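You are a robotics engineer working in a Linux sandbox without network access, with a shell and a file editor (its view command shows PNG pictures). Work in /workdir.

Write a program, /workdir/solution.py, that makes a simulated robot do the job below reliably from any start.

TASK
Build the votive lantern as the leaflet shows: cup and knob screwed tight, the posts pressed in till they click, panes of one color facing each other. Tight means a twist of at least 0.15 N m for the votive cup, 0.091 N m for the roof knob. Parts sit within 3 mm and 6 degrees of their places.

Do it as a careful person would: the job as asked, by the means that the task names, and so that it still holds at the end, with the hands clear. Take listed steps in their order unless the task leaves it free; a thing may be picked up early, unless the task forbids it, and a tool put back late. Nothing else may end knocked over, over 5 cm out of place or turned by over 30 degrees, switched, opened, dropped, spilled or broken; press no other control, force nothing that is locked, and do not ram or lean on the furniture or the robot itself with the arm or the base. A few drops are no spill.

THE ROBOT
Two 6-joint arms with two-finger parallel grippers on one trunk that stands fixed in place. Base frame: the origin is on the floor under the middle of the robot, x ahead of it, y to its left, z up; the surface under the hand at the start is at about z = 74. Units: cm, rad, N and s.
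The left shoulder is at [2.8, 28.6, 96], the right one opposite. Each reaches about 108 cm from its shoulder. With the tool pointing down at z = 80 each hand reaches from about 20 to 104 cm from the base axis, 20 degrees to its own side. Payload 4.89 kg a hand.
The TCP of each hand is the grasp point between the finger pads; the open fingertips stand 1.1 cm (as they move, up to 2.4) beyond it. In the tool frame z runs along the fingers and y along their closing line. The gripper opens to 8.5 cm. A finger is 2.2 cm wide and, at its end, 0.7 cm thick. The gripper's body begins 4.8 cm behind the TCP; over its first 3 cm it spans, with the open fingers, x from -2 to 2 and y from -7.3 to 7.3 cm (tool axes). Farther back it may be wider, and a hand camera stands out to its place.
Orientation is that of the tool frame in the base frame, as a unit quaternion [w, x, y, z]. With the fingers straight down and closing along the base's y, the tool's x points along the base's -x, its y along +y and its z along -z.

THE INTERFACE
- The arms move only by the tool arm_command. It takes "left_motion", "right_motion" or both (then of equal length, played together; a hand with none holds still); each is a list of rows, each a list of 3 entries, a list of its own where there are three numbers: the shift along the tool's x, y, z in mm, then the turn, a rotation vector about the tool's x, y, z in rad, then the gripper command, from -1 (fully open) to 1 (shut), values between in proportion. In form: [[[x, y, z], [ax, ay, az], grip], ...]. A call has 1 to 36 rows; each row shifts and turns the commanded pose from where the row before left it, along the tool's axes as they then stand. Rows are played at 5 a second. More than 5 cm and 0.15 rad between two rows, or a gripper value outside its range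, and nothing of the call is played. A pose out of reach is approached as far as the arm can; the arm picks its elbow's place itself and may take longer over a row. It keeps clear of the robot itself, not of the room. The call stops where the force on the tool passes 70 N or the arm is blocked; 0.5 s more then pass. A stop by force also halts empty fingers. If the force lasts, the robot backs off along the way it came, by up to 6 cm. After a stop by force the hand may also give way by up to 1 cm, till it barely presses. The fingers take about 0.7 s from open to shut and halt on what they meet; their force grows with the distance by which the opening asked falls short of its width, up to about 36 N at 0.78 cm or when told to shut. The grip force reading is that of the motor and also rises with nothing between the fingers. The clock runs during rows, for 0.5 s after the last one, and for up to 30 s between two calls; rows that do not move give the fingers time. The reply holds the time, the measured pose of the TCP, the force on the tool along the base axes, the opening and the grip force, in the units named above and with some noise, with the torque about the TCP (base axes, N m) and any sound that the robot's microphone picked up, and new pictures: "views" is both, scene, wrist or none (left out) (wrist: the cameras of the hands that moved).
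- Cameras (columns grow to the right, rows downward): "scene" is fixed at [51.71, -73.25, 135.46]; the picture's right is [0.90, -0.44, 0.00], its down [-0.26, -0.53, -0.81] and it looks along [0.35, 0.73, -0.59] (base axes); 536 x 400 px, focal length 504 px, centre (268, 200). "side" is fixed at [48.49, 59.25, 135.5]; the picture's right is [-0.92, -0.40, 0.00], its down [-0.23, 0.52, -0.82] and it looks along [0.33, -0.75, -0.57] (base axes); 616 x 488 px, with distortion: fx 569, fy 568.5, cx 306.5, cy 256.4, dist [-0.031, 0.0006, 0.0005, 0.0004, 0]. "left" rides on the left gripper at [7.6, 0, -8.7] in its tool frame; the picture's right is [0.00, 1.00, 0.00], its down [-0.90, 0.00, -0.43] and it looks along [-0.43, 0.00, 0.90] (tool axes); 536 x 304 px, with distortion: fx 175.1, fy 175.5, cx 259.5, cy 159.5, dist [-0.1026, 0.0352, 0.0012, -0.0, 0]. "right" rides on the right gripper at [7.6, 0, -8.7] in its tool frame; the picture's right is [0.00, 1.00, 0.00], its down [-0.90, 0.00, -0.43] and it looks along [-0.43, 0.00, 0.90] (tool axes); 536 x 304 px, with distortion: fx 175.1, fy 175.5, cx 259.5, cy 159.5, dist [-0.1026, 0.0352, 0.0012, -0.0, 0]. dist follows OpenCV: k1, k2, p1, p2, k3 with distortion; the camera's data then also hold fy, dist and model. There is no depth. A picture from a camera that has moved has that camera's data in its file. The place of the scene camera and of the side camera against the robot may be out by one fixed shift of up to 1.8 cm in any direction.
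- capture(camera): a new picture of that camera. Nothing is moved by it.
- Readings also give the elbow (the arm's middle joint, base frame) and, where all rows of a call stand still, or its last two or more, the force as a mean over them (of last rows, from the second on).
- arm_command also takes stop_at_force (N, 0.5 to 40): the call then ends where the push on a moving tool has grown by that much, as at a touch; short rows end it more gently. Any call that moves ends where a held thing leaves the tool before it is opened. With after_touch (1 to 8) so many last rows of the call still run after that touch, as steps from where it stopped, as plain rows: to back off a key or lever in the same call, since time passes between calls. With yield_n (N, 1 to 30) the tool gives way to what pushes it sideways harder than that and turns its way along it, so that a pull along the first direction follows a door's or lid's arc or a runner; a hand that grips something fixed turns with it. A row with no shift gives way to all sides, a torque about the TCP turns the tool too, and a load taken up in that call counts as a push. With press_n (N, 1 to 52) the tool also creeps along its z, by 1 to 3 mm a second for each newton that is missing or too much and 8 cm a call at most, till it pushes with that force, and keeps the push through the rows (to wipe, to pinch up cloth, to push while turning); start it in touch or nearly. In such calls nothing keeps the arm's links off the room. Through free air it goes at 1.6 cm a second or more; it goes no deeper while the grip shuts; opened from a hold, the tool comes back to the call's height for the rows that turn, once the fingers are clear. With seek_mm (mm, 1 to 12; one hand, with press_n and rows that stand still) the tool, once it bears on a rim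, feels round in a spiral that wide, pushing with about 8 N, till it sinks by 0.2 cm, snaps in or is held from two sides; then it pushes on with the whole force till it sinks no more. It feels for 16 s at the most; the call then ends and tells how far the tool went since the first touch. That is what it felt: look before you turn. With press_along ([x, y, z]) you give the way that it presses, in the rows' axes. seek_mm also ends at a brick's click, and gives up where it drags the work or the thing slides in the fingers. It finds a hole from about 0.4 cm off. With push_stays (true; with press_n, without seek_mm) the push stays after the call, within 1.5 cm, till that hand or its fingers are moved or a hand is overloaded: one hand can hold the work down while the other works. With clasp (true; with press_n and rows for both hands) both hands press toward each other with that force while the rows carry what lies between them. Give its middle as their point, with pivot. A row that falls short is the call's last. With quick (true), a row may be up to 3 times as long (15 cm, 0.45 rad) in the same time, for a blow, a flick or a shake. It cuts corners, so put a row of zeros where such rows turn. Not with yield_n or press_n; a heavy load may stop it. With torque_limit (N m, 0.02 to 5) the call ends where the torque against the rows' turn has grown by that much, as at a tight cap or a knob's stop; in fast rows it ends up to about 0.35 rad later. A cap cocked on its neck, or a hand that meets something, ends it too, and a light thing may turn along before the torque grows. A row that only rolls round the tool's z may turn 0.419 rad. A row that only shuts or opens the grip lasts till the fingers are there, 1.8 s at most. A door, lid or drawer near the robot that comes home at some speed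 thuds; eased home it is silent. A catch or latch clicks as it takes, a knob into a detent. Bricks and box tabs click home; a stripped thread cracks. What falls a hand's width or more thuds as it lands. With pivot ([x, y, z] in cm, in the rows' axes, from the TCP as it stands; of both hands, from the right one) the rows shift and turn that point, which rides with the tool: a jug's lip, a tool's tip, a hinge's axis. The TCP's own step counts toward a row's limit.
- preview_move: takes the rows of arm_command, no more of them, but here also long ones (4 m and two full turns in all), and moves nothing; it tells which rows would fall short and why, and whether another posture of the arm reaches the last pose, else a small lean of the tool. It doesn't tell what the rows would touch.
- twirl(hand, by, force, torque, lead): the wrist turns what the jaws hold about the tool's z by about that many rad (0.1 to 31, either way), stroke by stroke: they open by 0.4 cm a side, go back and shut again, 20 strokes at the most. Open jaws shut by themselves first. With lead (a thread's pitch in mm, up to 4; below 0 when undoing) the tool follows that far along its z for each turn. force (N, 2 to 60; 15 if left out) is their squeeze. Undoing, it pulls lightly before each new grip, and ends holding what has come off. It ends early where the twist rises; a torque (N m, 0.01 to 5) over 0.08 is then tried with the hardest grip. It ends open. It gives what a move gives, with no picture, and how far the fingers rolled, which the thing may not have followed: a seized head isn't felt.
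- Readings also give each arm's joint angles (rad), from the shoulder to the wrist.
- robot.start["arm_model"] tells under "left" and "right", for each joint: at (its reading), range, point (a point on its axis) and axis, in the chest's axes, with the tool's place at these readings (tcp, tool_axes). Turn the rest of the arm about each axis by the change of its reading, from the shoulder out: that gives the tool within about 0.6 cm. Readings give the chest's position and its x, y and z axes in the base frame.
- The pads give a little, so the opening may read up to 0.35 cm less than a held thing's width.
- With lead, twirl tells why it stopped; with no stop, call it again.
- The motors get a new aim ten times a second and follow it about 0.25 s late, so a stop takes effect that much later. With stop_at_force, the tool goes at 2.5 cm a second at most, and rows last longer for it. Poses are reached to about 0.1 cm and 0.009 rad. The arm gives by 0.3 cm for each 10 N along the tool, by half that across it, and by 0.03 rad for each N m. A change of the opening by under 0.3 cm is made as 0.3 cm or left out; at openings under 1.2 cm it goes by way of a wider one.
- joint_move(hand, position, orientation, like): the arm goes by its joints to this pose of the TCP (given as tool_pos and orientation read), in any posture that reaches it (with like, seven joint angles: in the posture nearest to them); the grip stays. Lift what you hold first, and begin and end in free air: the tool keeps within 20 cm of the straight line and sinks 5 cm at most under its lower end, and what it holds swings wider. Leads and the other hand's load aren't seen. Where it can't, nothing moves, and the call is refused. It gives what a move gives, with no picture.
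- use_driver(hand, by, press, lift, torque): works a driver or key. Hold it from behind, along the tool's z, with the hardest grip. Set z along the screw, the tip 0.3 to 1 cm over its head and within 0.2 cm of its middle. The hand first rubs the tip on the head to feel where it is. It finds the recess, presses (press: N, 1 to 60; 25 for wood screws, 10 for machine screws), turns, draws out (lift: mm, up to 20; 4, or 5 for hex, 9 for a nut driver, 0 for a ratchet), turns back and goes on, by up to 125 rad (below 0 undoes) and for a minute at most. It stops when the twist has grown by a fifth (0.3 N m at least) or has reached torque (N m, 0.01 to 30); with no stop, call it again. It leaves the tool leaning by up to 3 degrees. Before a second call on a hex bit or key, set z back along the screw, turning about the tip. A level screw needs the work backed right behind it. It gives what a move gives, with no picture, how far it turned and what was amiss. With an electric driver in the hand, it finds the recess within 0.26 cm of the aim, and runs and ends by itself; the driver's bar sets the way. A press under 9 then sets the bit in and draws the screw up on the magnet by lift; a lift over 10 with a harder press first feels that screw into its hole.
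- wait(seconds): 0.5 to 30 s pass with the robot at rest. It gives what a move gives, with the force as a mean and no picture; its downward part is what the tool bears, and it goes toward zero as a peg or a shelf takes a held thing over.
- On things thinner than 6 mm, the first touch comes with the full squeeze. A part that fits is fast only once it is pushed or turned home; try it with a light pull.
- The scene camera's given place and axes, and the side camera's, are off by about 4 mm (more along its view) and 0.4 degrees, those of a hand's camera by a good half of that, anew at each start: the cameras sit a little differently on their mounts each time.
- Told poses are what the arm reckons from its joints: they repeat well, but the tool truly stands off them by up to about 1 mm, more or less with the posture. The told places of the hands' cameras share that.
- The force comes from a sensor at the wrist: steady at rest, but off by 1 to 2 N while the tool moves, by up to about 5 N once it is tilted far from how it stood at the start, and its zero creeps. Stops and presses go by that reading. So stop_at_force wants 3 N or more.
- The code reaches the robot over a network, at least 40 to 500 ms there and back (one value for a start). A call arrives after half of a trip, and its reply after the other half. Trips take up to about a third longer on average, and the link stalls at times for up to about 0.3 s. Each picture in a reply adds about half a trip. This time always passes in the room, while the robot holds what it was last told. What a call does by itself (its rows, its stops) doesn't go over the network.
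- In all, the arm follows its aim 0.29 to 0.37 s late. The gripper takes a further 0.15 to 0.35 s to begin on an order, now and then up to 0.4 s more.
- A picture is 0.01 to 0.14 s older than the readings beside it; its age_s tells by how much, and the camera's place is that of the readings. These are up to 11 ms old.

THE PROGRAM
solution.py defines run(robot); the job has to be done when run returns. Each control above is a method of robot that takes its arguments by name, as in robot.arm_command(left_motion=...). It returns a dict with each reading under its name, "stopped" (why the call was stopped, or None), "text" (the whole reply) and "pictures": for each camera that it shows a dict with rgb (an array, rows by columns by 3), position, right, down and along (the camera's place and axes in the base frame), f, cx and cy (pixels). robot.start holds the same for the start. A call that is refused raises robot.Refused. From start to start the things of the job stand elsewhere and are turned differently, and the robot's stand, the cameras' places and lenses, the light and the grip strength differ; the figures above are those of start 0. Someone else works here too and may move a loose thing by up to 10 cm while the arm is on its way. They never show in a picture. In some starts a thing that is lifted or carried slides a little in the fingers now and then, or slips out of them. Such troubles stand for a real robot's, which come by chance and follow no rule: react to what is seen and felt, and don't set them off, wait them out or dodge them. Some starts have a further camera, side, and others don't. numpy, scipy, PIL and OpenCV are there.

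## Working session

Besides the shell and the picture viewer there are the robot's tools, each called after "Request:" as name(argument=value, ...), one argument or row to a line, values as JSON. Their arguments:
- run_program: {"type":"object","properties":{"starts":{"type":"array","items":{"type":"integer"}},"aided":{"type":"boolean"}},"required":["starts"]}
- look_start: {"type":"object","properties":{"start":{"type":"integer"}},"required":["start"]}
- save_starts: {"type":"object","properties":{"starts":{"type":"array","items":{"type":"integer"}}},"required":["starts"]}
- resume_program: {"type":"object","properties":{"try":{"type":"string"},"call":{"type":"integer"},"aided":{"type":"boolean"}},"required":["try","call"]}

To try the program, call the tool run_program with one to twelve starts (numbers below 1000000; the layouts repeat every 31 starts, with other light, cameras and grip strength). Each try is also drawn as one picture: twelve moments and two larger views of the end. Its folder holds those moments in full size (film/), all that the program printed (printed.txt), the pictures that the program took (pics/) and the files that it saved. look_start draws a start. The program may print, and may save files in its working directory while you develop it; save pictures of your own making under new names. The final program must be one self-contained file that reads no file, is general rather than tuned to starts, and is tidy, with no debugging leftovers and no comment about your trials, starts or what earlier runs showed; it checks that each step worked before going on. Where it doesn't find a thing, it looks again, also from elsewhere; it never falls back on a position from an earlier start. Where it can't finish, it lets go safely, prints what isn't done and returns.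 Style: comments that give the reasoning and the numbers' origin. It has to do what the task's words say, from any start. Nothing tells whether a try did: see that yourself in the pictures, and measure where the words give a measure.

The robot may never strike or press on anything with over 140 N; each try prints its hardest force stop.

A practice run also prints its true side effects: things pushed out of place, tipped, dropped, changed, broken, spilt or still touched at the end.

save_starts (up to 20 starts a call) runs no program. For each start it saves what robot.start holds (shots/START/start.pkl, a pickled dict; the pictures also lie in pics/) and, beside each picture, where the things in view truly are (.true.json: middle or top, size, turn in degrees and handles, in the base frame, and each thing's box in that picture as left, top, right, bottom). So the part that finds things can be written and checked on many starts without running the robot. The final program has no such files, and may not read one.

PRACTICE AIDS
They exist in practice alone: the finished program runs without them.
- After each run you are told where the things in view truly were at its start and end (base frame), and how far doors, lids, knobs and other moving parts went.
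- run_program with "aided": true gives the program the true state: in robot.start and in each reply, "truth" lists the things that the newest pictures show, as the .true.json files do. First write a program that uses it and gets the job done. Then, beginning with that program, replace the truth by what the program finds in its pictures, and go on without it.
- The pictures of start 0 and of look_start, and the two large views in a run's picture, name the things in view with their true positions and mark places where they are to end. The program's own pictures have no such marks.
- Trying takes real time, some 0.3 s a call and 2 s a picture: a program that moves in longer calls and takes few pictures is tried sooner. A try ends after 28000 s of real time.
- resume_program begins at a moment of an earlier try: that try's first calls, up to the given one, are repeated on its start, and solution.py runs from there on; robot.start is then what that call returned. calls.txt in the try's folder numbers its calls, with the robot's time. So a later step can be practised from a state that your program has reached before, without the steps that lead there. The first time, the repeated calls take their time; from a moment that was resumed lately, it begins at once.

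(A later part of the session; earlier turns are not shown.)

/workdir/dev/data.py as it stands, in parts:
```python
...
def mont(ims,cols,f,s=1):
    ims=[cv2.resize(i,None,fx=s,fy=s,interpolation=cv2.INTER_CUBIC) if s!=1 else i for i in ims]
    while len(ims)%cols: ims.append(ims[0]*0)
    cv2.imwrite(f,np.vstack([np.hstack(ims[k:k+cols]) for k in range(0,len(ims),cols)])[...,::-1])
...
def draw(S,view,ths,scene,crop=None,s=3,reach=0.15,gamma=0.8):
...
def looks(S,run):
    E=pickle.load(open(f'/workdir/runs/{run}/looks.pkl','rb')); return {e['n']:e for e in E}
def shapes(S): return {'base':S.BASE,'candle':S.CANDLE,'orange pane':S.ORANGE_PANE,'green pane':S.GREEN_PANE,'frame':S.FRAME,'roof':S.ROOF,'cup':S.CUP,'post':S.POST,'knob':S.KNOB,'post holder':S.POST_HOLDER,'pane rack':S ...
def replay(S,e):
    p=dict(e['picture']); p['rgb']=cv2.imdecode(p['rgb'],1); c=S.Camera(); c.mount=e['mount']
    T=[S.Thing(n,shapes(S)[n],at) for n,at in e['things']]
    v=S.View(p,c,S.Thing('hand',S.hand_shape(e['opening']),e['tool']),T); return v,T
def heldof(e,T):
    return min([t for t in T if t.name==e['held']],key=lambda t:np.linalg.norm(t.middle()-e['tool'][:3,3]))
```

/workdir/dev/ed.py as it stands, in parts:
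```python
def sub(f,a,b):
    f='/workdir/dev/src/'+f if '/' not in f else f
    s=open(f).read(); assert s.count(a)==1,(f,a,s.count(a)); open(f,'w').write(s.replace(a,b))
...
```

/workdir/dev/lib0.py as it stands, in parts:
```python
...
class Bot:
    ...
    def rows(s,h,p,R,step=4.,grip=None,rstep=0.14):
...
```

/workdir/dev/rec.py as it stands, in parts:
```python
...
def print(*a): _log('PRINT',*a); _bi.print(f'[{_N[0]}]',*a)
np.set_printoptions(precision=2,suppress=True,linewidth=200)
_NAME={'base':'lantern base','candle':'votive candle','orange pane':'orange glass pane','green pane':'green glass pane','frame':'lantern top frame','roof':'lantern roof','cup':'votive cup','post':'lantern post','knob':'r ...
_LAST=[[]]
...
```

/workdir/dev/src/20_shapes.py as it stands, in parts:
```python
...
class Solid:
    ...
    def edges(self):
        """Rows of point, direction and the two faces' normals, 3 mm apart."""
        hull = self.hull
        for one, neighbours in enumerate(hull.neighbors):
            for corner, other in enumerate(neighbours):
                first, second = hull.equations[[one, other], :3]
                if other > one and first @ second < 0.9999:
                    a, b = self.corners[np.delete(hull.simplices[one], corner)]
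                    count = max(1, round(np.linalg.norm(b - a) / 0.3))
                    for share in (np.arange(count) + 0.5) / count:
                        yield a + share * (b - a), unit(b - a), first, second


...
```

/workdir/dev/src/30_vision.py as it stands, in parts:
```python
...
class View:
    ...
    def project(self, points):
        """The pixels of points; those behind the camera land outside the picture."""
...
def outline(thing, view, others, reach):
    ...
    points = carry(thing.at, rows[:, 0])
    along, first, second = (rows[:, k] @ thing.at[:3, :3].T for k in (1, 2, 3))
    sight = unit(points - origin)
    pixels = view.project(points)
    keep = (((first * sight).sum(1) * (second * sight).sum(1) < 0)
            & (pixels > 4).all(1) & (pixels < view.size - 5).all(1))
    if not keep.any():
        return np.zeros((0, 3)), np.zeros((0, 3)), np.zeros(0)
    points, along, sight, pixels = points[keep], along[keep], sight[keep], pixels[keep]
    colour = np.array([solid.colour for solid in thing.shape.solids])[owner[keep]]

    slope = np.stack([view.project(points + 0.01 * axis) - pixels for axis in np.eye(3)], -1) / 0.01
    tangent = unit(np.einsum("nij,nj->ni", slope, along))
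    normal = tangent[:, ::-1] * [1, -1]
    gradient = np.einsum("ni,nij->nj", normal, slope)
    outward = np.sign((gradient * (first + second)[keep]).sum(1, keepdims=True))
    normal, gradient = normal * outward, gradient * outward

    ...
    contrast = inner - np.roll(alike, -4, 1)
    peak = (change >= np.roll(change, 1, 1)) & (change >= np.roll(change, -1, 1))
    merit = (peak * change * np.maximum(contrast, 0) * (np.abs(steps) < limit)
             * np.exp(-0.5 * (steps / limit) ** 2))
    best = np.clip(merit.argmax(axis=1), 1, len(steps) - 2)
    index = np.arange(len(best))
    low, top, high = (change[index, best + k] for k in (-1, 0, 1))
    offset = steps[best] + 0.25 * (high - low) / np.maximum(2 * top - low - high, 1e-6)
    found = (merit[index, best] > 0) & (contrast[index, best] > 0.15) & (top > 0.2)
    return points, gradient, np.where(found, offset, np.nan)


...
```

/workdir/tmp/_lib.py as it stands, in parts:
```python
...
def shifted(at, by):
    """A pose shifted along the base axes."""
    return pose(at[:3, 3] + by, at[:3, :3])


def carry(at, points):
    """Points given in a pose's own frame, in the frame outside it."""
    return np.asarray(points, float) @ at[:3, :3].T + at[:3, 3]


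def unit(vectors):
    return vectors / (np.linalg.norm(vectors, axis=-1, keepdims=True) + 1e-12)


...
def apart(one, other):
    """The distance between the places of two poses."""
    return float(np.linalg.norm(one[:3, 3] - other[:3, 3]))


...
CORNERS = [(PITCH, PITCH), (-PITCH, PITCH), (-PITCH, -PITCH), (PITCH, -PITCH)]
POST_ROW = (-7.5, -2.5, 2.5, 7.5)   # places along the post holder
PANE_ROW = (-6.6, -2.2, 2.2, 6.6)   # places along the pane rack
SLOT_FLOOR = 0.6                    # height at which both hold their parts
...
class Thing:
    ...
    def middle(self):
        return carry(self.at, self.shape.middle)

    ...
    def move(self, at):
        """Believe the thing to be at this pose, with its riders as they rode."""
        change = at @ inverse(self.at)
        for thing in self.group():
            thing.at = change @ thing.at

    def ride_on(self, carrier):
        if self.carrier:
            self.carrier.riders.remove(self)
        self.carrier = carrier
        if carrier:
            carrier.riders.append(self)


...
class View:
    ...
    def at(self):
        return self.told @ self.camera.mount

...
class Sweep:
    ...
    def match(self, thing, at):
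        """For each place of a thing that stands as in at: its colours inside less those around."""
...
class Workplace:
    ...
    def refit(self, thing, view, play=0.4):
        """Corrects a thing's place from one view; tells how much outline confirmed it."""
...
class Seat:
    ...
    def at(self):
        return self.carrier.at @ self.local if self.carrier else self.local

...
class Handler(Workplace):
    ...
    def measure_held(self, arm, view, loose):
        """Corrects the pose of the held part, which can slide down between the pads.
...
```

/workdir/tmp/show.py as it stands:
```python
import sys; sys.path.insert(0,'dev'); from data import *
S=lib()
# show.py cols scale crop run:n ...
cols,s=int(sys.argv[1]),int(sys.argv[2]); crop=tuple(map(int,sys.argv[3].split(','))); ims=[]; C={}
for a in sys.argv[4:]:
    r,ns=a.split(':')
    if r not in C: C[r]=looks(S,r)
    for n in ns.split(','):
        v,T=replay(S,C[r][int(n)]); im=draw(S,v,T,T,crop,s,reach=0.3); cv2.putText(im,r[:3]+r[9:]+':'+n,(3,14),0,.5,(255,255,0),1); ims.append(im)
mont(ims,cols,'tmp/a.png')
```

```bash
cd /workdir; grep -h " seen " runs/017_*/trace.txt runs/016*/trace.txt | awk '{for(i=1;i<=NF;i++) if($i=="seen"){s=i}; printf "%s %s %s %s %s | ", $(s+1),$(s+2),$(s+3),$(s+4),""} END{print ""}' | tr '|' '\n' | sed 's/err//' | sort | awk '{printf "%s;", $0} END{print ""}'; grep -h "held " runs/017_start[128]/trace.txt | grep -v "post\|pane" | cut -c1-170
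```

```text
 ; candle True 1.00/44   ; candle True 1.00/44   ; candle True 1.00/44   ; candle True 1.00/44   ; cup True 0.98/60   ; cup True 0.98/60   ; cup True 1.00/60   ; frame True 0.84/311   ; frame True 0.96/302   ; green pane True 0.97/39  ; green pane True 0.98/48  ; green pane True 0.98/48  ; green pane True 1.00/39  ; green pane True 1.00/48  ; green pane True 1.00/48  ; knob True 0.95/42   ; knob True 0.98/42   ; orange pane True 0.83/48  ; orange pane True 0.90/39  ; orange pane True 0.93/40  ; orange pane True 0.98/48  ; orange pane True 1.00/39  ; orange pane True 1.00/48  ; post True 0.87/86   ; post True 0.88/85   ; post True 0.92/85   ; post True 0.93/85   ; post True 0.94/84   ; post True 0.94/85   ; post True 0.95/84   ; post True 0.95/84   ; post True 0.95/85   ; post True 0.95/85   ; post True 0.99/85   ; post True 0.99/85   ; post True 1.00/85   ; post True 1.00/85   ; roof True 0.95/124   ; roof True 1.00/124   ;cup True 1.00/60   ;
[ 40   103]   held cup q 0.68/37 shift [0. 0. 0.] rot [ 0. -0. -0.] err [-0.14  0.03  0.03] yaw 0.0 tilt 0.2/0
[ 53   120]   held cup q 0.79/38 shift [-0.22  0.    0.21] rot [ 0.  -0.1  0. ] err [ 0.07  0.02 -0.14] yaw 0.0 tilt 0.4/0
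[ 55   122]   held cup q 0.79/38 shift [-0.   -0.01 -0.  ] rot [-0.   -0.31 -0.  ] err [ 0.14 -0.   -0.1 ] yaw 0.0 tilt 0.6/0
[ 96   282]   held candle q 0.67/52 shift [0. 0. 0.] rot [0. 0. 0.] err [ 0.14 -0.03 -0.14] yaw 0.0 tilt 0.5/0
[290   720]   held frame q 0.73/248 shift [ 0.04 -0.02  0.03] rot [-0.13 -0.51  0.02] err [ 0.05 -0.03 -0.01] yaw 0.2 tilt 0.3/0
[292   723]   held frame q 0.77/249 shift [ 0.02 -0.01 -0.  ] rot [-0.04  0.28  0.06] err [ 0.08 -0.06  0.04] yaw -0.2 tilt 0.5/1
[309   766]   held roof q 0.89/131 shift [-0.02  0.02 -0.02] rot [-0.04  0.7   0.23] err [0.14 0.2  0.01] yaw -0.3 tilt 0.7/0
[311   769]   held roof q 0.91/131 shift [ 0.02 -0.01 -0.03] rot [-0.1   0.1  -0.43] err [0.18 0.25 0.1 ] yaw 0.2 tilt 0.5/1
[326   802]     arm_c r [71.53, -15.66, 90.47] F [-0.4, 0.1, -0.7] T [-0.01, -0.06, -0.01] op 0.0 ['stopped in row 5 (right hand): the held thing left the tool; the comma
[350   866]   held knob q 0.65/23 shift [0. 0. 0.] rot [ 0. -0. -0.] err [0.11 0.1  0.3 ] yaw 0.0 tilt 0.3/0
[359   878]   held knob q 0.74/23 shift [-0.03  0.02  0.29] rot [-0.01 -0.1   0.  ] err [0.21 0.12 0.05] yaw 0.0 tilt 0.4/1
[361   881]   held knob q 0.87/23 shift [ 0.02  0.03 -0.13] rot [-0.01 -0.03  0.  ] err [0.17 0.18 0.11] yaw 0.0 tilt 0.3/1
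[ 40   108]   held cup q 0.65/37 shift [0. 0. 0.] rot [-0. -0. -0.] err [-0.21 -0.05  0.06] yaw 0.0 tilt 0.2/0
[ 42   110]   held cup q 0.65/37 shift [0. 0. 0.] rot [-0. -0. -0.] err [-0.15  0.05  0.03] yaw 0.0 tilt 0.2/0
[ 75   153]   held cup q 0.84/38 shift [-0.19  0.    0.12] rot [0.   0.12 0.  ] err [ 0.03 -0.01 -0.14] yaw 0.0 tilt 0.1/1
[115   324]   held candle q 0.79/52 shift [0. 0. 0.] rot [-0. -0.  0.] err [-0.06  0.02 -0.  ] yaw 0.0 tilt 0.4/0
[177   450]     arm_c l [68.58, 8.7, 92.18] F [-0.8, 0.1, 0.3] T [-0.02, -0.11, 0.0] op 1.01 ['stopped in row 3 (left hand): the held thing left the tool; the commanded p
[ 40   117]   held cup q 0.78/36 shift [0. 0. 0.] rot [0. 0. 0.] err [-0.02  0.01  0.05] yaw 0.0 tilt 0.2/0
[ 79   281]   held candle q 0.61/51 shift [0. 0. 0.] rot [0. 0. 0.] err [ 0.04 -0.08 -0.06] yaw 0.0 tilt 0.3/0
[258   735]   held frame q 0.71/245 shift [ 0.16  0.05 -0.21] rot [-0.06  0.16  0.16] err [-0.08 -0.    0.15] yaw -0.3 tilt 0.3/0
[260   739]   held frame q 0.80/244 shift [-0.01 -0.    0.03] rot [-0.08 -0.38 -0.03] err [-0.05  0.07  0.2 ] yaw -0.4 tilt 0.3/0
[277   783]   held roof q 0.78/133 shift [ 0.15 -0.09 -0.07] rot [-0.16  1.27 -0.69] err [ 0.05 -0.1   0.09] yaw 0.4 tilt 1.3/0
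[279   787]   held roof q 0.89/133 shift [-0.02 -0.06 -0.02] rot [0.47 0.28 0.71] err [ 0.1  -0.13  0.11] yaw -0.1 tilt 0.1/1
[312   838]   held roof q 0.83/132 shift [-0.12 -0.05  0.04] rot [-0.28 -1.89 -1.06] err [ 0.08 -0.15  0.09] yaw -0.5 tilt 1.9/3
[314   842]   held roof q 0.89/131 shift [-0.04 -0.02  0.03] rot [ 0.09 -0.77 -0.16] err [ 0.05 -0.1   0.08] yaw 0.1 tilt 0.9/2
[343   909]   held knob q 1.00/19 shift [0. 0. 0.] rot [ 0.  0. -0.] err [ 0.1  -0.06 -0.06] yaw 0.0 tilt 0.1/0
[345   913]   held knob q 1.00/19 shift [0. 0. 0.] rot [ 0.  0. -0.] err [ 0.05 -0.02 -0.07] yaw 0.0 tilt 0.1/0grep: runs/016*/trace.txt: No such file or directory
```

```bash
cd /workdir; export OMP_NUM_THREADS=1; grep -h "CAL" runs/017_*/trace.txt | cut -c1-150; python3 tmp/show.py 2 3 150,20,380,230 017_start2:33,40 017_start1:33,40
```

```text
[ 24    59] CAL right q 0.98/834 [ 0.18  0.07 -0.5 ] [0.14 0.13 0.03] err [ 0.09  0.16 -0.  ] yaw -0.0 tilt 0.0/0
[ 31    82] CAL left q 0.98/814 [-0.06  0.19 -0.07] [-0.04 -0.05 -0.01] err [ 0.04 -0.02 -0.  ] yaw -0.3 tilt 0.0/0
[ 24    59] CAL right q 0.99/834 [ 0.24 -0.05  0.16] [ 0.09  0.08 -0.01] err [ 0.08 -0.07  0.  ] yaw 0.0 tilt 0.0/0
[ 31    82] CAL left q 0.98/834 [-0.12  0.28  0.28] [-0.13 -0.05  0.  ] err [-0.01  0.05  0.  ] yaw -0.1 tilt 0.0/0
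[ 24    62] CAL right q 0.95/794 [ 0.1   0.09 -0.2 ] [-0.05  0.01 -0.02] err [-0.02 -0.16 -0.  ] yaw 0.3 tilt 0.0/0
[ 31    84] CAL left q 0.97/834 [0.07 0.09 0.36] [-0.01  0.1   0.03] err [ 0.02 -0.01 -0.  ] yaw 0.1 tilt 0.0/0
[ 24    67] CAL right q 0.98/834 [0.23 0.34 0.1 ] [-0.1   0.19  0.04] err [-0.  -0.1 -0. ] yaw 0.2 tilt 0.0/0
[ 31    91] CAL left q 0.98/834 [ 0.06  0.04 -0.2 ] [0.06 0.06 0.02] err [-0.04  0.02 -0.  ] yaw -0.1 tilt 0.0/0
```

View /workdir/tmp/a.png

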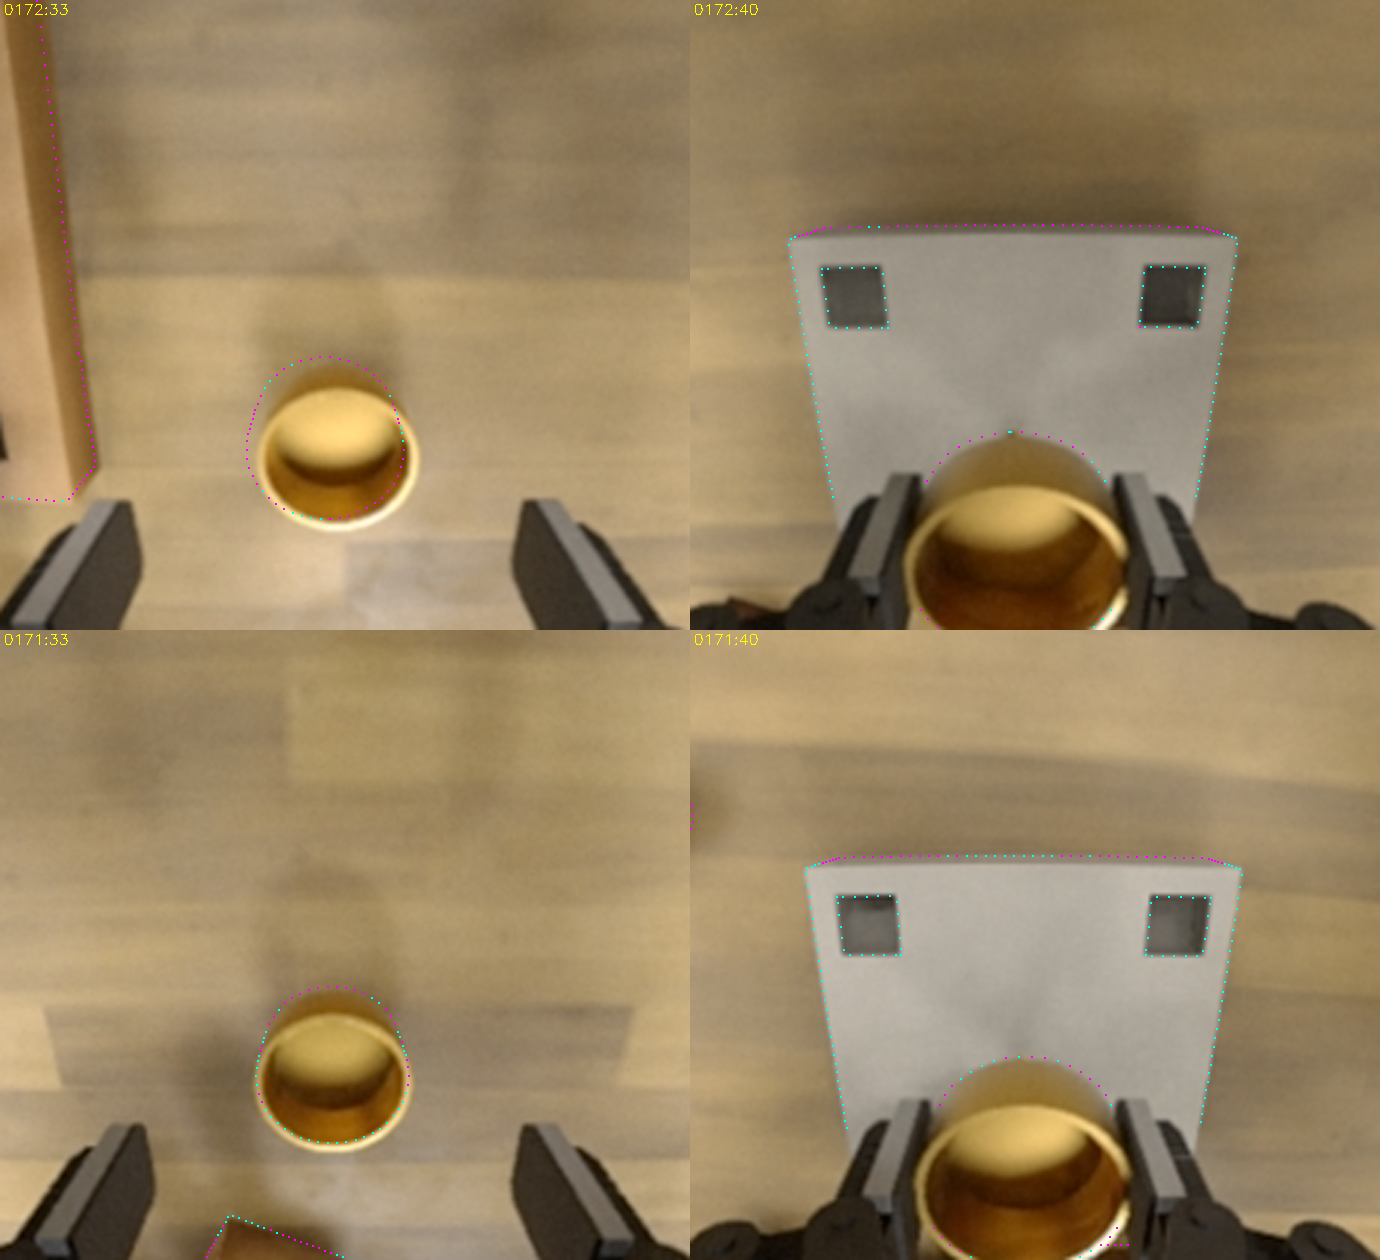

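```bash
cd /workdir; ls runs | tr '\n' ' '; cat > tmp/ev.py <<'E'
import sys,re,os; sys.path.insert(0,'dev'); from data import *
import collections
S=lib(); np.set_printoptions(precision=2,suppress=True,linewidth=200)
NAME={'base':'lantern base','candle':'votive candle','orange pane':'orange glass pane','green pane':'green glass pane','frame':'lantern top frame','roof':'lantern roof','cup':'votive cup','post':'lantern post','knob':'roof knob','post holder':'lantern post holder','pane rack':'glass pane holder'}
R=collections.defaultdict(list); rng=np.random.default_rng(0)
noise=float(os.environ.get('NOISE',0))
class W(S.Handler):
    def __init__(s,T): s.known=T
def tr(e,t):
    c=[x for x in e['truth'] if x['name']==NAME[t.name]]
    return min(c,key=lambda x:np.linalg.norm(np.array(x['centre'])-t.middle())) if c else None
for run in [r for a in sys.argv[1:] for r in sorted(os.path.basename(p) for p in glob.glob('runs/'+a+'*'))]:
    if not os.path.exists(f'runs/{run}/looks.pkl'): continue
    E=looks(S,run); done=set()
    for l in open(f'runs/{run}/trace.txt'):
        m=re.match(r'\[\s*(\d+)\s+\d+\]\s+(refit|held) ([a-z ]+) q',l)
        if not m: continue
        n,kind,name=int(m[1]),m[2],m[3]
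        if (n,kind,name) in done or n not in E or name in('post','orange pane','green pane'): continue
        if run=='017_start10' and n>340: continue
        done.add((n,kind,name)); e=E[n]; v,T=replay(S,e); w=W(T)
        t=[x for x in T if x.name==name][0]; held=heldof(e,T) if e['held'] else None
        for o in T:
            if o is not t and o is not held and t.shape in S.STANDS and o.shape not in S.STANDS and o.name!='leaflet':
                loc=S.carry(np.linalg.inv(t.at),o.middle())
                if (loc[:2]>t.shape.low[:2]).all() and (loc[:2]<t.shape.high[:2]).all(): o.ride_on(t)
        x=tr(e,t)
        if x is None or np.linalg.norm(t.middle()-x['centre'])>1: continue
        if kind=='refit':
            t.move(S.shifted(t.at,[*rng.normal(size=2)*noise,0])); q=w.refit(t,v,**({'play':.15} if name=='roof' and t.at[2,3]>80 else {})); key=name+('+'+e['held'].split()[-1] if held else '')+(' seated' if name=='roof' and t.at[2,3]>80 else '')
        else:
            class A: pass
            a=A(); a.held=t; a.tool=e['tool']; a.in_hand=np.linalg.inv(a.tool)@t.at
            if run=='017_start10' and name=='frame' and n not in(318,320): continue
            t.at=S.shifted(t.at,[0,0,rng.normal()*noise]); w.measure_held(a,v,True); key='held '+name; q=1
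        cl=e['tool'][:3,1]; lv=S.unit(np.cross(cl,S.UP)); d=t.middle()-x['centre']
        R[key].append((d@lv,d@cl,d[2],q,run[1:3]+'s'+run[9:]+':'+str(n)))
for k in sorted(R):
    a=np.array([r[:4] for r in R[k]],float); h=np.hypot(a[:,0],a[:,1]); o=np.argsort(-h)[:2]
    print(f'{k:16s} n{len(a):3d} mean {a[:,:3].mean(0)} sd {a[:,:3].std(0)} fail {(a[:,3]==0).sum()} worst',[(R[k][i][4],round(h[i],2)) for i in o])
E
export OMP_NUM_THREADS=1; time python3 tmp/ev.py 013 014 015 017 | sed 's/np.float64//g'
```

```text
003_start0 004_start0 005_start0 006_start0 007_start0 008_start0 009_start0 010_start1 010_start11 010_start16 010_start2 010_start21 010_start23 010_start26 010_start3 010_start4 010_start6 010_start8 010_start9 011_start1 011_start3 012_start3 012_start4 013_start3 014_start3 015_start0 015_start12 015_start23 015_start4 015_start5 015_start7 016_start4 017_start1 017_start10 017_start2 017_start8 base             n 20 mean [ 0.01 -0.01  0.  ] sd [0.09 0.11 0.  ] fail 0 worst [('17s1:370', (0.32)), ('15s7:330', (0.32))]
base+candle      n 16 mean [ 0.07 -0.03 -0.  ] sd [0.11 0.08 0.  ] fail 0 worst [('15s0:79', (0.32)), ('15s0:77', (0.31))]
base+cup         n 20 mean [ 0.12 -0.01 -0.  ] sd [0.11 0.05 0.  ] fail 0 worst [('17s1:40', (0.3)), ('17s2:40', (0.28))]
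base+frame       n  9 mean [-0.05  0.04  0.  ] sd [0.07 0.05 0.  ] fail 0 worst [('15s0:282', (0.18)), ('15s12:266', (0.13))]
base+knob        n 15 mean [-0.01  0.01  0.  ] sd [0.12 0.15 0.  ] fail 0 worst [('17s1:359', (0.31)), ('15s7:320', (0.3))]
base+pane        n 53 mean [-0.02  0.01  0.  ] sd [0.13 0.12 0.  ] fail 0 worst [('15s0:241', (0.26)), ('17s1:240', (0.24))]
base+post        n 68 mean [-0.01  0.01  0.  ] sd [0.08 0.04 0.  ] fail 0 worst [('15s0:128', (0.2)), ('15s0:126', (0.19))]
base+roof        n  8 mean [ 0.11 -0.04  0.  ] sd [0.26 0.15 0.  ] fail 0 worst [('17s8:312', (0.53)), ('17s8:277', (0.49))]
candle           n 10 mean [ 0.07 -0.02 -0.07] sd [0.07 0.08 0.  ] fail 0 worst [('15s0:70', (0.21)), ('15s7:84', (0.19))]
cup              n 10 mean [-0.06 -0.04 -0.  ] sd [0.07 0.09 0.  ] fail 0 worst [('15s23:36', (0.27)), ('17s2:33', (0.19))]
frame            n  8 mean [0.01 0.02 0.  ] sd [0.07 0.03 0.  ] fail 0 worst [('17s1:283', (0.15)), ('15s12:259', (0.11))]
held candle      n 16 mean [-0.07 -0.    0.16] sd [0.08 0.04 0.06] fail 0 worst [('15s5:82', (0.18)), ('15s4:90', (0.17))]
held cup         n 20 mean [-0.04  0.01  0.08] sd [0.1  0.04 0.19] fail 0 worst [('15s5:42', (0.22)), ('17s10:40', (0.22))]
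held frame       n 21 mean [0.03 0.05 0.06] sd [0.13 0.06 0.05] fail 0 worst [('17s10:320', (0.6)), ('15s12:266', (0.19))]
held knob        n 15 mean [0.1  0.02 0.1 ] sd [0.08 0.07 0.07] fail 0 worst [('17s1:361', (0.24)), ('17s1:359', (0.24))]
held roof        n 21 mean [ 0.09 -0.02  0.13] sd [0.14 0.08 0.05] fail 0 worst [('15s0:304', (0.32)), ('17s1:311', (0.31))]
knob             n  8 mean [0.08 0.01 0.02] sd [0.07 0.12 0.  ] fail 0 worst [('17s1:343', (0.25)), ('17s1:320', (0.22))]
pane rack        n 32 mean [-0.04  0.04 -0.  ] sd [0.12 0.1  0.  ] fail 0 worst [('15s7:219', (0.29)), ('15s7:198', (0.26))]
post holder      n 38 mean [-0.02 -0.   -0.  ] sd [0.07 0.05 0.  ] fail 0 worst [('17s8:155', (0.24)), ('15s0:87', (0.16))]
roof             n  7 mean [ 0.05 -0.04  0.05] sd [0.1 0.1 0. ] fail 0 worst [('15s7:294', (0.21)), ('17s1:302', (0.19))]
roof seated      n  7 mean [ 0.05 -0.04 -0.05] sd [0.08 0.09 0.  ] fail 0 worst [('15s0:333', (0.23)), ('15s7:330', (0.17))]
roof+knob seated n 13 mean [ 0.03 -0.01 -0.05] sd [0.09 0.1  0.  ] fail 0 worst [('17s1:350', (0.28)), ('15s7:322', (0.16))]
real	0m32.818s
user	0m31.706s
sys	0m1.116s
```

```bash
cd /workdir; cat dev/ed.py; cp -r dev/src tmp/src_v17; python3 - <<'E'
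import sys; sys.path.insert(0,'dev'); from ed import *
sub('20_shapes.py','''        """Rows of point, direction and the two faces' normals, 3 mm apart."""''','''        """Rows, 3 mm apart, of point, direction, the two faces' normals and their creases."""''')
sub('20_shapes.py','''                        yield a + share * (b - a), unit(b - a), first, second
''','''                        point = a + share * (b - a)
                        yield (point, unit(b - a), first, second,
                               self.crease(point, first, second), self.crease(point, second, first))

    def crease(self, point, face, other):
        """The sharp edge across a face from a point on its border, or else that point."""
        way = unit(face * (face @ other) - other)
        slope = self.planes[:, :3] @ way
        far = np.where(slope > 1e-3, -(self.planes @ [*point, 1]) / np.maximum(slope, 1e-3), np.inf)
        return point + way * far.min() * (self.planes[far.argmin(), :3] @ face < 0.7)
''')
sub('30_vision.py','''    points, along, sight, pixels = points[keep], along[keep], sight[keep], pixels[keep]
''','''    creases = carry(thing.at, np.where((first * sight).sum(1, keepdims=True) < 0, rows[:, 4], rows[:, 5]))
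    points, creases, along, sight, pixels = (a[keep] for a in (points, creases, along, sight, pixels))
''')
sub('30_vision.py','''    found = (merit[index, best] > 0)''','''    # A side face in the shade can merge with the ground; then the edge found is the crease above it.
    crease = ((view.project(creases) - pixels) * normal).sum(1)[keep]
    offset -= crease * (np.abs(offset - crease) < np.abs(offset))
    found = (merit[index, best] > 0)''')
E
export OMP_NUM_THREADS=1; python3 tmp/ev.py 013 014 015 017 | sed 's/np.float64//g'
```

```text
def sub(f,a,b):
    f='/workdir/dev/src/'+f if '/' not in f else f
    s=open(f).read(); assert s.count(a)==1,(f,a,s.count(a)); open(f,'w').write(s.replace(a,b))
def between(f,a,b,new):
    f='/workdir/dev/src/'+f if '/' not in f else f
    s=open(f).read(); i=s.index(a); j=s.index(b,i) if b else len(s); open(f,'w').write(s[:i]+new+s[j:])
base             n 20 mean [ 0.   -0.01  0.  ] sd [0.09 0.11 0.  ] fail 0 worst [('15s7:330', (0.33)), ('17s1:370', (0.32))]
base+candle      n 16 mean [ 0.02 -0.04 -0.  ] sd [0.1  0.08 0.  ] fail 0 worst [('15s0:79', (0.32)), ('15s7:93', (0.21))]
base+cup         n 20 mean [ 0.07 -0.01 -0.  ] sd [0.1  0.05 0.  ] fail 0 worst [('17s1:53', (0.28)), ('17s2:42', (0.27))]
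base+frame       n  9 mean [-0.05  0.04  0.  ] sd [0.07 0.05 0.  ] fail 0 worst [('15s0:282', (0.18)), ('15s12:266', (0.13))]
base+knob        n 15 mean [-0.02  0.01  0.  ] sd [0.12 0.15 0.  ] fail 0 worst [('17s1:359', (0.31)), ('15s7:320', (0.3))]
base+pane        n 53 mean [-0.03  0.01  0.  ] sd [0.14 0.12 0.  ] fail 0 worst [('15s7:207', (0.24)), ('15s7:226', (0.24))]
base+post        n 68 mean [-0.01  0.01  0.  ] sd [0.08 0.04 0.  ] fail 0 worst [('15s0:128', (0.2)), ('15s0:126', (0.19))]
base+roof        n  8 mean [ 0.05 -0.03  0.  ] sd [0.23 0.14 0.  ] fail 0 worst [('17s8:312', (0.53)), ('15s5:299', (0.3))]
candle           n 10 mean [ 0.07 -0.02 -0.07] sd [0.07 0.08 0.  ] fail 0 worst [('15s0:70', (0.21)), ('15s7:84', (0.2))]
cup              n 10 mean [-0.07 -0.05 -0.  ] sd [0.08 0.09 0.  ] fail 0 worst [('15s23:36', (0.27)), ('17s2:33', (0.21))]
frame            n  8 mean [0.   0.02 0.  ] sd [0.07 0.03 0.  ] fail 0 worst [('17s1:283', (0.15)), ('15s12:259', (0.11))]
held candle      n 16 mean [-0.07 -0.    0.16] sd [0.08 0.04 0.06] fail 0 worst [('15s5:82', (0.18)), ('15s4:90', (0.17))]
held cup         n 20 mean [-0.04  0.01  0.08] sd [0.1  0.04 0.19] fail 0 worst [('15s5:42', (0.22)), ('17s10:40', (0.22))]
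held frame       n 21 mean [-0.    0.04  0.06] sd [0.05 0.06 0.05] fail 0 worst [('15s12:266', (0.2)), ('15s12:268', (0.16))]
held knob        n 15 mean [0.1  0.02 0.1 ] sd [0.08 0.07 0.07] fail 0 worst [('17s1:361', (0.24)), ('17s1:359', (0.24))]
held roof        n 21 mean [ 0.04 -0.02  0.13] sd [0.14 0.08 0.05] fail 0 worst [('15s0:304', (0.29)), ('17s1:311', (0.25))]
knob             n  8 mean [0.08 0.01 0.02] sd [0.07 0.12 0.  ] fail 0 worst [('17s1:343', (0.25)), ('17s1:320', (0.22))]
pane rack        n 32 mean [-0.06  0.04 -0.  ] sd [0.12 0.1  0.  ] fail 0 worst [('17s1:250', (0.31)), ('15s7:198', (0.29))]
post holder      n 38 mean [-0.02 -0.   -0.  ] sd [0.07 0.05 0.  ] fail 0 worst [('17s8:155', (0.25)), ('15s0:87', (0.16))]
roof             n  7 mean [ 0.   -0.02  0.05] sd [0.1  0.09 0.  ] fail 0 worst [('15s7:294', (0.21)), ('17s1:302', (0.19))]
roof seated      n  7 mean [ 0.05 -0.04 -0.05] sd [0.08 0.09 0.  ] fail 0 worst [('15s0:333', (0.23)), ('15s7:330', (0.17))]
roof+knob seated n 13 mean [ 0.03 -0.   -0.05] sd [0.09 0.1  0.  ] fail 0 worst [('17s1:350', (0.28)), ('15s7:322', (0.16))]
```

```bash
cd /workdir; cat > tmp/sh2.py <<'E'
import sys,os; sys.path.insert(0,'dev'); from data import *
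S=lib()
# sh2.py cols scale crop name run:n  -> outline drawn at the TRUE xy of thing
NAME={'base':'lantern base','candle':'votive candle','frame':'lantern top frame','roof':'lantern roof','cup':'votive cup','knob':'roof knob','post holder':'lantern post holder','pane rack':'glass pane holder'}
cols,s=int(sys.argv[1]),int(sys.argv[2]); crop=tuple(map(int,sys.argv[3].split(','))); ims=[]; C={}
for a in sys.argv[5:]:
    r,ns=a.split(':')
    if r not in C: C[r]=looks(S,r)
    for n in ns.split(','):
        e=C[r][int(n)]; v,T=replay(S,e); t=[x for x in T if x.name==sys.argv[4]][0]; x=[x for x in e['truth'] if x['name']==NAME[t.name]][0]
        print(r,n,'belief err',(t.middle()-x['centre']).round(2))
        im=draw(S,v,T,T,crop,s,reach=0.3); cv2.putText(im,r[:3]+r[9:]+':'+n,(3,14),0,.5,(255,255,0),1); ims.append(im)
mont(ims,cols,'tmp/a.png')
E
export OMP_NUM_THREADS=1; python3 tmp/sh2.py 2 3 150,0,380,200 base 017_start8:312,277 017_start2:42 015_start0:79
```

```text
017_start8 312 belief err [ 0.41 -0.27  0.  ]
017_start8 277 belief err [-0.05  0.03  0.  ]
017_start2 42 belief err [ 0.28 -0.02 -0.  ]
015_start0 79 belief err [ 0.31 -0.05  0.  ]
```

View /workdir/tmp/a.png

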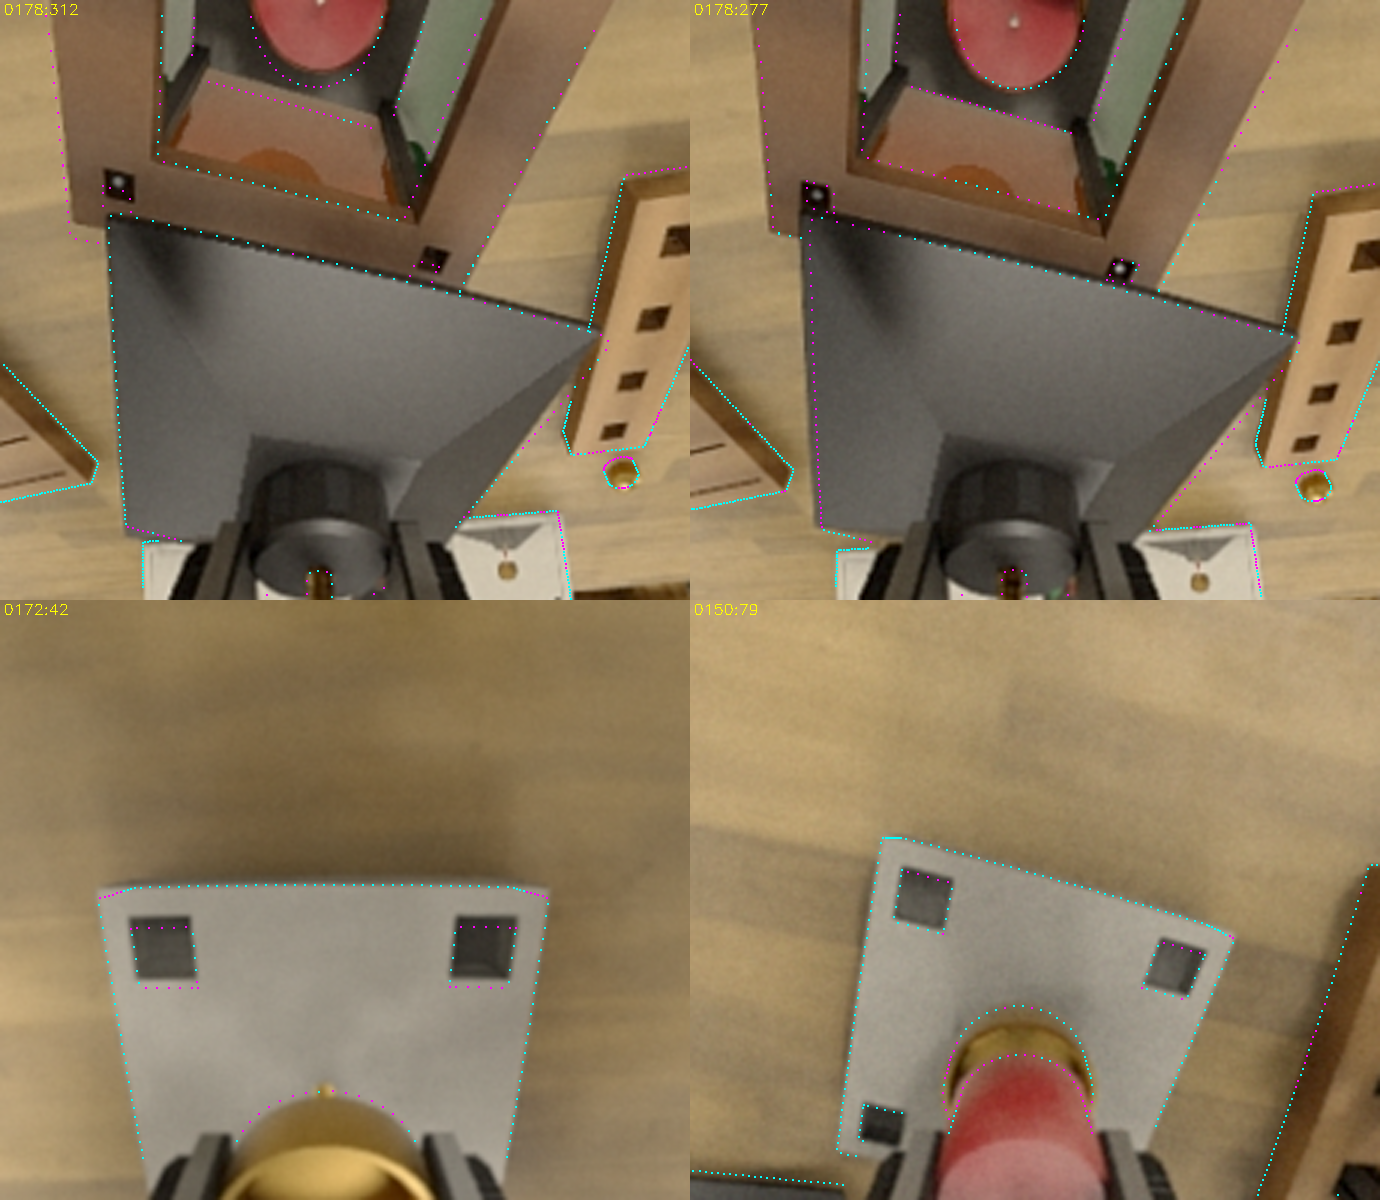

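```bash
cd /workdir; export OMP_NUM_THREADS=1; (NOISE=0.2 python3 tmp/ev.py 013 014 015 017 | sed 's/np.float64//g' > tmp/e1.txt) ; python3 - <<'E'
import sys; sys.path.insert(0,'dev'); from ed import *
sub('30_vision.py','''    offset -= crease * (np.abs(offset - crease) < np.abs(offset))
''','''    offset -= crease * (np.abs(offset - crease) < np.abs(offset))
    trust = np.where((np.abs(crease) > 1) & (np.abs(crease) < limit[:, 0]), 0.4, 1)
''')
sub('30_vision.py','''    return points, gradient, np.where(found, offset, np.nan)''','''    return points, gradient * trust[:, None], np.where(found, offset * trust, np.nan)''')
E
NOISE=0.2 python3 tmp/ev.py 013 014 015 017 | sed 's/np.float64//g' > tmp/e2.txt; paste -d'\n' tmp/e1.txt tmp/e2.txt | cut -c1-125
```

```text
base             n 20 mean [ 0.   -0.01  0.  ] sd [0.09 0.11 0.  ] fail 0 worst [('15s7:330', (0.33)), ('17s1:370', (0.32))]
base             n 20 mean [ 0.   -0.01  0.  ] sd [0.09 0.11 0.  ] fail 0 worst [('15s7:330', (0.33)), ('17s1:370', (0.32))]
base+candle      n 16 mean [ 0.02 -0.03 -0.  ] sd [0.08 0.08 0.  ] fail 0 worst [('15s7:93', (0.21)), ('15s7:91', (0.2))]
base+candle      n 16 mean [ 0.01 -0.04 -0.  ] sd [0.08 0.08 0.  ] fail 0 worst [('15s0:79', (0.22)), ('15s0:77', (0.21))]
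base+cup         n 20 mean [ 0.06 -0.01 -0.  ] sd [0.09 0.05 0.  ] fail 0 worst [('17s1:53', (0.28)), ('17s2:42', (0.27))]
base+cup         n 20 mean [ 0.03 -0.01 -0.  ] sd [0.05 0.05 0.  ] fail 0 worst [('15s0:42', (0.12)), ('15s23:43', (0.12))]
base+frame       n  9 mean [-0.05  0.04  0.  ] sd [0.07 0.05 0.  ] fail 0 worst [('15s0:282', (0.17)), ('15s12:266', (0.13))]
base+frame       n  9 mean [-0.05  0.04  0.  ] sd [0.07 0.05 0.  ] fail 0 worst [('15s0:282', (0.18)), ('15s12:266', (0.13))]
base+knob        n 15 mean [-0.03 -0.02  0.  ] sd [0.11 0.14 0.  ] fail 0 worst [('15s7:320', (0.31)), ('17s1:350', (0.29))]
base+knob        n 15 mean [-0.01 -0.02  0.  ] sd [0.12 0.14 0.  ] fail 0 worst [('15s7:320', (0.3)), ('17s1:350', (0.29))]
base+pane        n 53 mean [-0.03  0.01  0.  ] sd [0.13 0.12 0.  ] fail 0 worst [('15s7:207', (0.24)), ('15s7:226', (0.24))]
base+pane        n 53 mean [-0.03  0.01  0.  ] sd [0.14 0.12 0.  ] fail 0 worst [('15s7:207', (0.24)), ('15s7:226', (0.24))]
base+post        n 68 mean [-0.01  0.01  0.  ] sd [0.08 0.04 0.  ] fail 0 worst [('15s0:128', (0.2)), ('15s0:126', (0.19))]
base+post        n 68 mean [-0.01  0.01  0.  ] sd [0.08 0.04 0.  ] fail 0 worst [('15s0:128', (0.2)), ('15s0:126', (0.19))]
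base+roof        n  8 mean [ 0.05 -0.02  0.  ] sd [0.22 0.14 0.  ] fail 0 worst [('17s8:312', (0.53)), ('15s5:299', (0.33))]
base+roof        n  8 mean [-0.02 -0.01  0.  ] sd [0.16 0.13 0.  ] fail 0 worst [('15s5:299', (0.32)), ('15s7:301', (0.28))]
candle           n 10 mean [ 0.07 -0.02 -0.07] sd [0.07 0.08 0.  ] fail 0 worst [('15s0:70', (0.21)), ('15s7:84', (0.2))]
candle           n 10 mean [ 0.07 -0.02 -0.07] sd [0.07 0.08 0.  ] fail 0 worst [('15s0:70', (0.21)), ('15s7:84', (0.2))]
cup              n 10 mean [-0.07 -0.05 -0.  ] sd [0.08 0.08 0.  ] fail 0 worst [('15s23:36', (0.27)), ('17s2:33', (0.21))]
cup              n 10 mean [-0.07 -0.04 -0.  ] sd [0.08 0.09 0.  ] fail 0 worst [('15s23:36', (0.28)), ('17s2:33', (0.21))]
frame            n  8 mean [0.   0.02 0.  ] sd [0.07 0.03 0.  ] fail 0 worst [('17s1:283', (0.15)), ('15s12:259', (0.11))]
frame            n  8 mean [0.01 0.02 0.  ] sd [0.07 0.03 0.  ] fail 0 worst [('17s1:283', (0.15)), ('15s12:259', (0.11))]
held candle      n 16 mean [-0.07 -0.    0.16] sd [0.09 0.04 0.06] fail 0 worst [('15s5:82', (0.18)), ('15s4:90', (0.17))]
held candle      n 16 mean [-0.07 -0.    0.16] sd [0.09 0.04 0.06] fail 0 worst [('15s5:82', (0.18)), ('15s4:90', (0.18))]
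held cup         n 20 mean [-0.04  0.01  0.08] sd [0.1  0.04 0.19] fail 0 worst [('15s5:42', (0.22)), ('17s10:40', (0.22))]
held cup         n 20 mean [-0.04  0.01  0.08] sd [0.1  0.04 0.19] fail 0 worst [('15s5:42', (0.22)), ('17s10:40', (0.22))]
held frame       n 21 mean [-0.    0.04  0.06] sd [0.05 0.06 0.05] fail 0 worst [('15s12:266', (0.2)), ('15s12:268', (0.16))]
held frame       n 21 mean [-0.    0.04  0.06] sd [0.05 0.06 0.05] fail 0 worst [('15s12:266', (0.2)), ('15s12:268', (0.16))]
held knob        n 15 mean [0.1  0.02 0.09] sd [0.08 0.07 0.06] fail 0 worst [('17s1:361', (0.24)), ('17s1:359', (0.23))]
held knob        n 15 mean [0.1  0.02 0.09] sd [0.08 0.07 0.06] fail 0 worst [('17s1:361', (0.24)), ('17s1:359', (0.23))]
held roof        n 21 mean [ 0.02 -0.02  0.14] sd [0.15 0.08 0.08] fail 0 worst [('15s0:304', (0.28)), ('17s1:311', (0.26))]
held roof        n 21 mean [ 0.   -0.01  0.14] sd [0.14 0.08 0.08] fail 0 worst [('17s1:311', (0.26)), ('15s5:303', (0.24))]
knob             n  8 mean [0.08 0.01 0.02] sd [0.07 0.12 0.  ] fail 0 worst [('17s1:343', (0.25)), ('17s1:320', (0.22))]
knob             n  8 mean [0.08 0.01 0.02] sd [0.07 0.12 0.  ] fail 0 worst [('17s1:343', (0.25)), ('17s1:320', (0.22))]
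pane rack        n 32 mean [-0.06  0.04 -0.  ] sd [0.12 0.1  0.  ] fail 0 worst [('15s7:219', (0.3)), ('17s1:250', (0.3))]
pane rack        n 32 mean [-0.06  0.04 -0.  ] sd [0.13 0.1  0.  ] fail 0 worst [('17s1:250', (0.3)), ('15s7:219', (0.29))]
post holder      n 38 mean [-0.02  0.   -0.  ] sd [0.07 0.05 0.  ] fail 0 worst [('17s8:155', (0.25)), ('15s0:87', (0.16))]
post holder      n 38 mean [-0.01 -0.   -0.  ] sd [0.08 0.05 0.  ] fail 0 worst [('17s8:155', (0.25)), ('15s0:119', (0.17))]
roof             n  7 mean [ 0.   -0.02  0.05] sd [0.1  0.09 0.  ] fail 0 worst [('15s7:294', (0.21)), ('17s1:302', (0.19))]
roof             n  7 mean [ 0.   -0.02  0.05] sd [0.1  0.09 0.  ] fail 0 worst [('15s7:294', (0.21)), ('17s1:302', (0.19))]
roof seated      n  7 mean [ 0.04 -0.02 -0.05] sd [0.09 0.06 0.  ] fail 0 worst [('15s0:333', (0.2)), ('15s12:315', (0.12))]
roof seated      n  7 mean [ 0.04 -0.01 -0.05] sd [0.09 0.06 0.  ] fail 0 worst [('15s0:333', (0.2)), ('15s12:315', (0.12))]
roof+knob seated n 13 mean [ 0.07 -0.   -0.05] sd [0.09 0.12 0.  ] fail 0 worst [('17s1:350', (0.38)), ('17s8:345', (0.29))]
roof+knob seated n 13 mean [ 0.07 -0.01 -0.05] sd [0.09 0.12 0.  ] fail 0 worst [('17s1:350', (0.38)), ('17s8:345', (0.3))]
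```

```bash
cd /workdir; grep -h "touch" runs/01[3-7]*/trace.txt | awk '{for(i=1;i<=NF;i++) if($i=="op" && $(i+1)>0.45 && $(i+1)<1.3) printf "%s ", $(i+1)} END{print ""}'; grep -c snap runs/01[57]*/trace.txt | tr '\n' ' '; grep -h "snap" runs/01[57]*/trace.txt | awk '{for(i=1;i<=NF;i++) if($i=="T") f=$(i-1); for(i=1;i<=NF;i++) if($i=="op") printf "%s%s ", f, $(i+1)} END{print ""}'; grep -A12 "slipped" runs/017_start1/trace.txt | cut -c1-260
```

```text
0.84 0.84 0.85 0.81 0.81 0.84 0.84 0.85 0.92 0.84 0.59 
runs/015_start0/trace.txt:4 runs/015_start12/trace.txt:4 runs/015_start23/trace.txt:4 runs/015_start4/trace.txt:3 runs/015_start5/trace.txt:4 runs/015_start7/trace.txt:4 runs/017_start1/trace.txt:4 runs/017_start10/trace.txt:4 runs/017_start2/trace.txt:2 runs/017_start8/trace.txt:4 22.4]0.84 20.2]1.59 30.3]0.84 19.8]1.59 20.5]1.6 21.6]1.6 25.5]0.85 19.3]1.6 18.6]1.6 13.0]1.6 19.3]1.6 20.4]1.6 24.9]0.81 26.1]0.81 20.1]1.61 26.8]0.84 20.0]1.61 24.2]0.84 20.8]1.61 21.6]1.59 29.1]0.85 17.2]1.59 17.9]1.59 29.0]0.92 20.2]1.59 15.3]1.59 13.4]1.59 27.8]0.92 16.8]1.61 15.6]1.61 19.8]1.61 24.5]1.6 29.0]0.59 17.2]1.6 22.5]1.6 15.3]1.6 18.5]1.6 
[326   802] PRINT Trouble: the knob slipped out of the right hand.
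[328   805] PRINT Looking for the knob.
[331   812]   TRUTH new place roof knob [76.6, -26.0, 75.0] -105.0 0
[335   821]   tumbled [(0.64, array([ 76.65, -25.72,  75.02]), array([-0.03,  0.01,  1.  ])), (0.26, array([ 75.97, -25.08,  78.6 ]), array([ 0.99, -0.06,  0.14]))]
[341   838]   tumbled [(0.76, array([ 76.59, -25.92,  75.29]), array([ 0.13, -0.38,  0.92]))]
[341   838]   fallen knob True [ 76.66 -25.8   75.03] axis [-0. -0.  1.] err [0.06 0.2  0.03] yaw 0.0 tilt 0.0/0 cpu 0.6
[341   838] GRASP knob right [ 76.66 -25.8   75.03] w 2.55 lean 0.00 spare 20.3 roll -0.0 cpu 7.8
[343   851]   refit knob q 0.86/42 moved [0.07 0.01] err [0.13 0.21 0.03] yaw 0.0 tilt 0.0/0
[343   851]   refit knob q 0.93/42 moved [0. 0.] err [0.13 0.21 0.03] yaw 0.0 tilt 0.0/0
[350   866]   held knob q 0.65/23 shift [0. 0. 0.] rot [ 0. -0. -0.] err [0.11 0.1  0.3 ] yaw 0.0 tilt 0.3/0
[350   866]   refit base q 0.91/236 moved [0.06 0.06] err [ 0.12  0.26 -0.  ] yaw 0.3 tilt 0.0/0
[350   866]   refit roof q 0.80/74 moved [0.01 0.02] err [ 0.13  0.28 -0.05] yaw 1.5 tilt 0.0/0
[353   871]     arm_c r [78.31, -3.39, 95.43] F [0.3, 0.0, 0.3] T [-0.02, 0.03, 0.01] op 2.57 ['touch']
```

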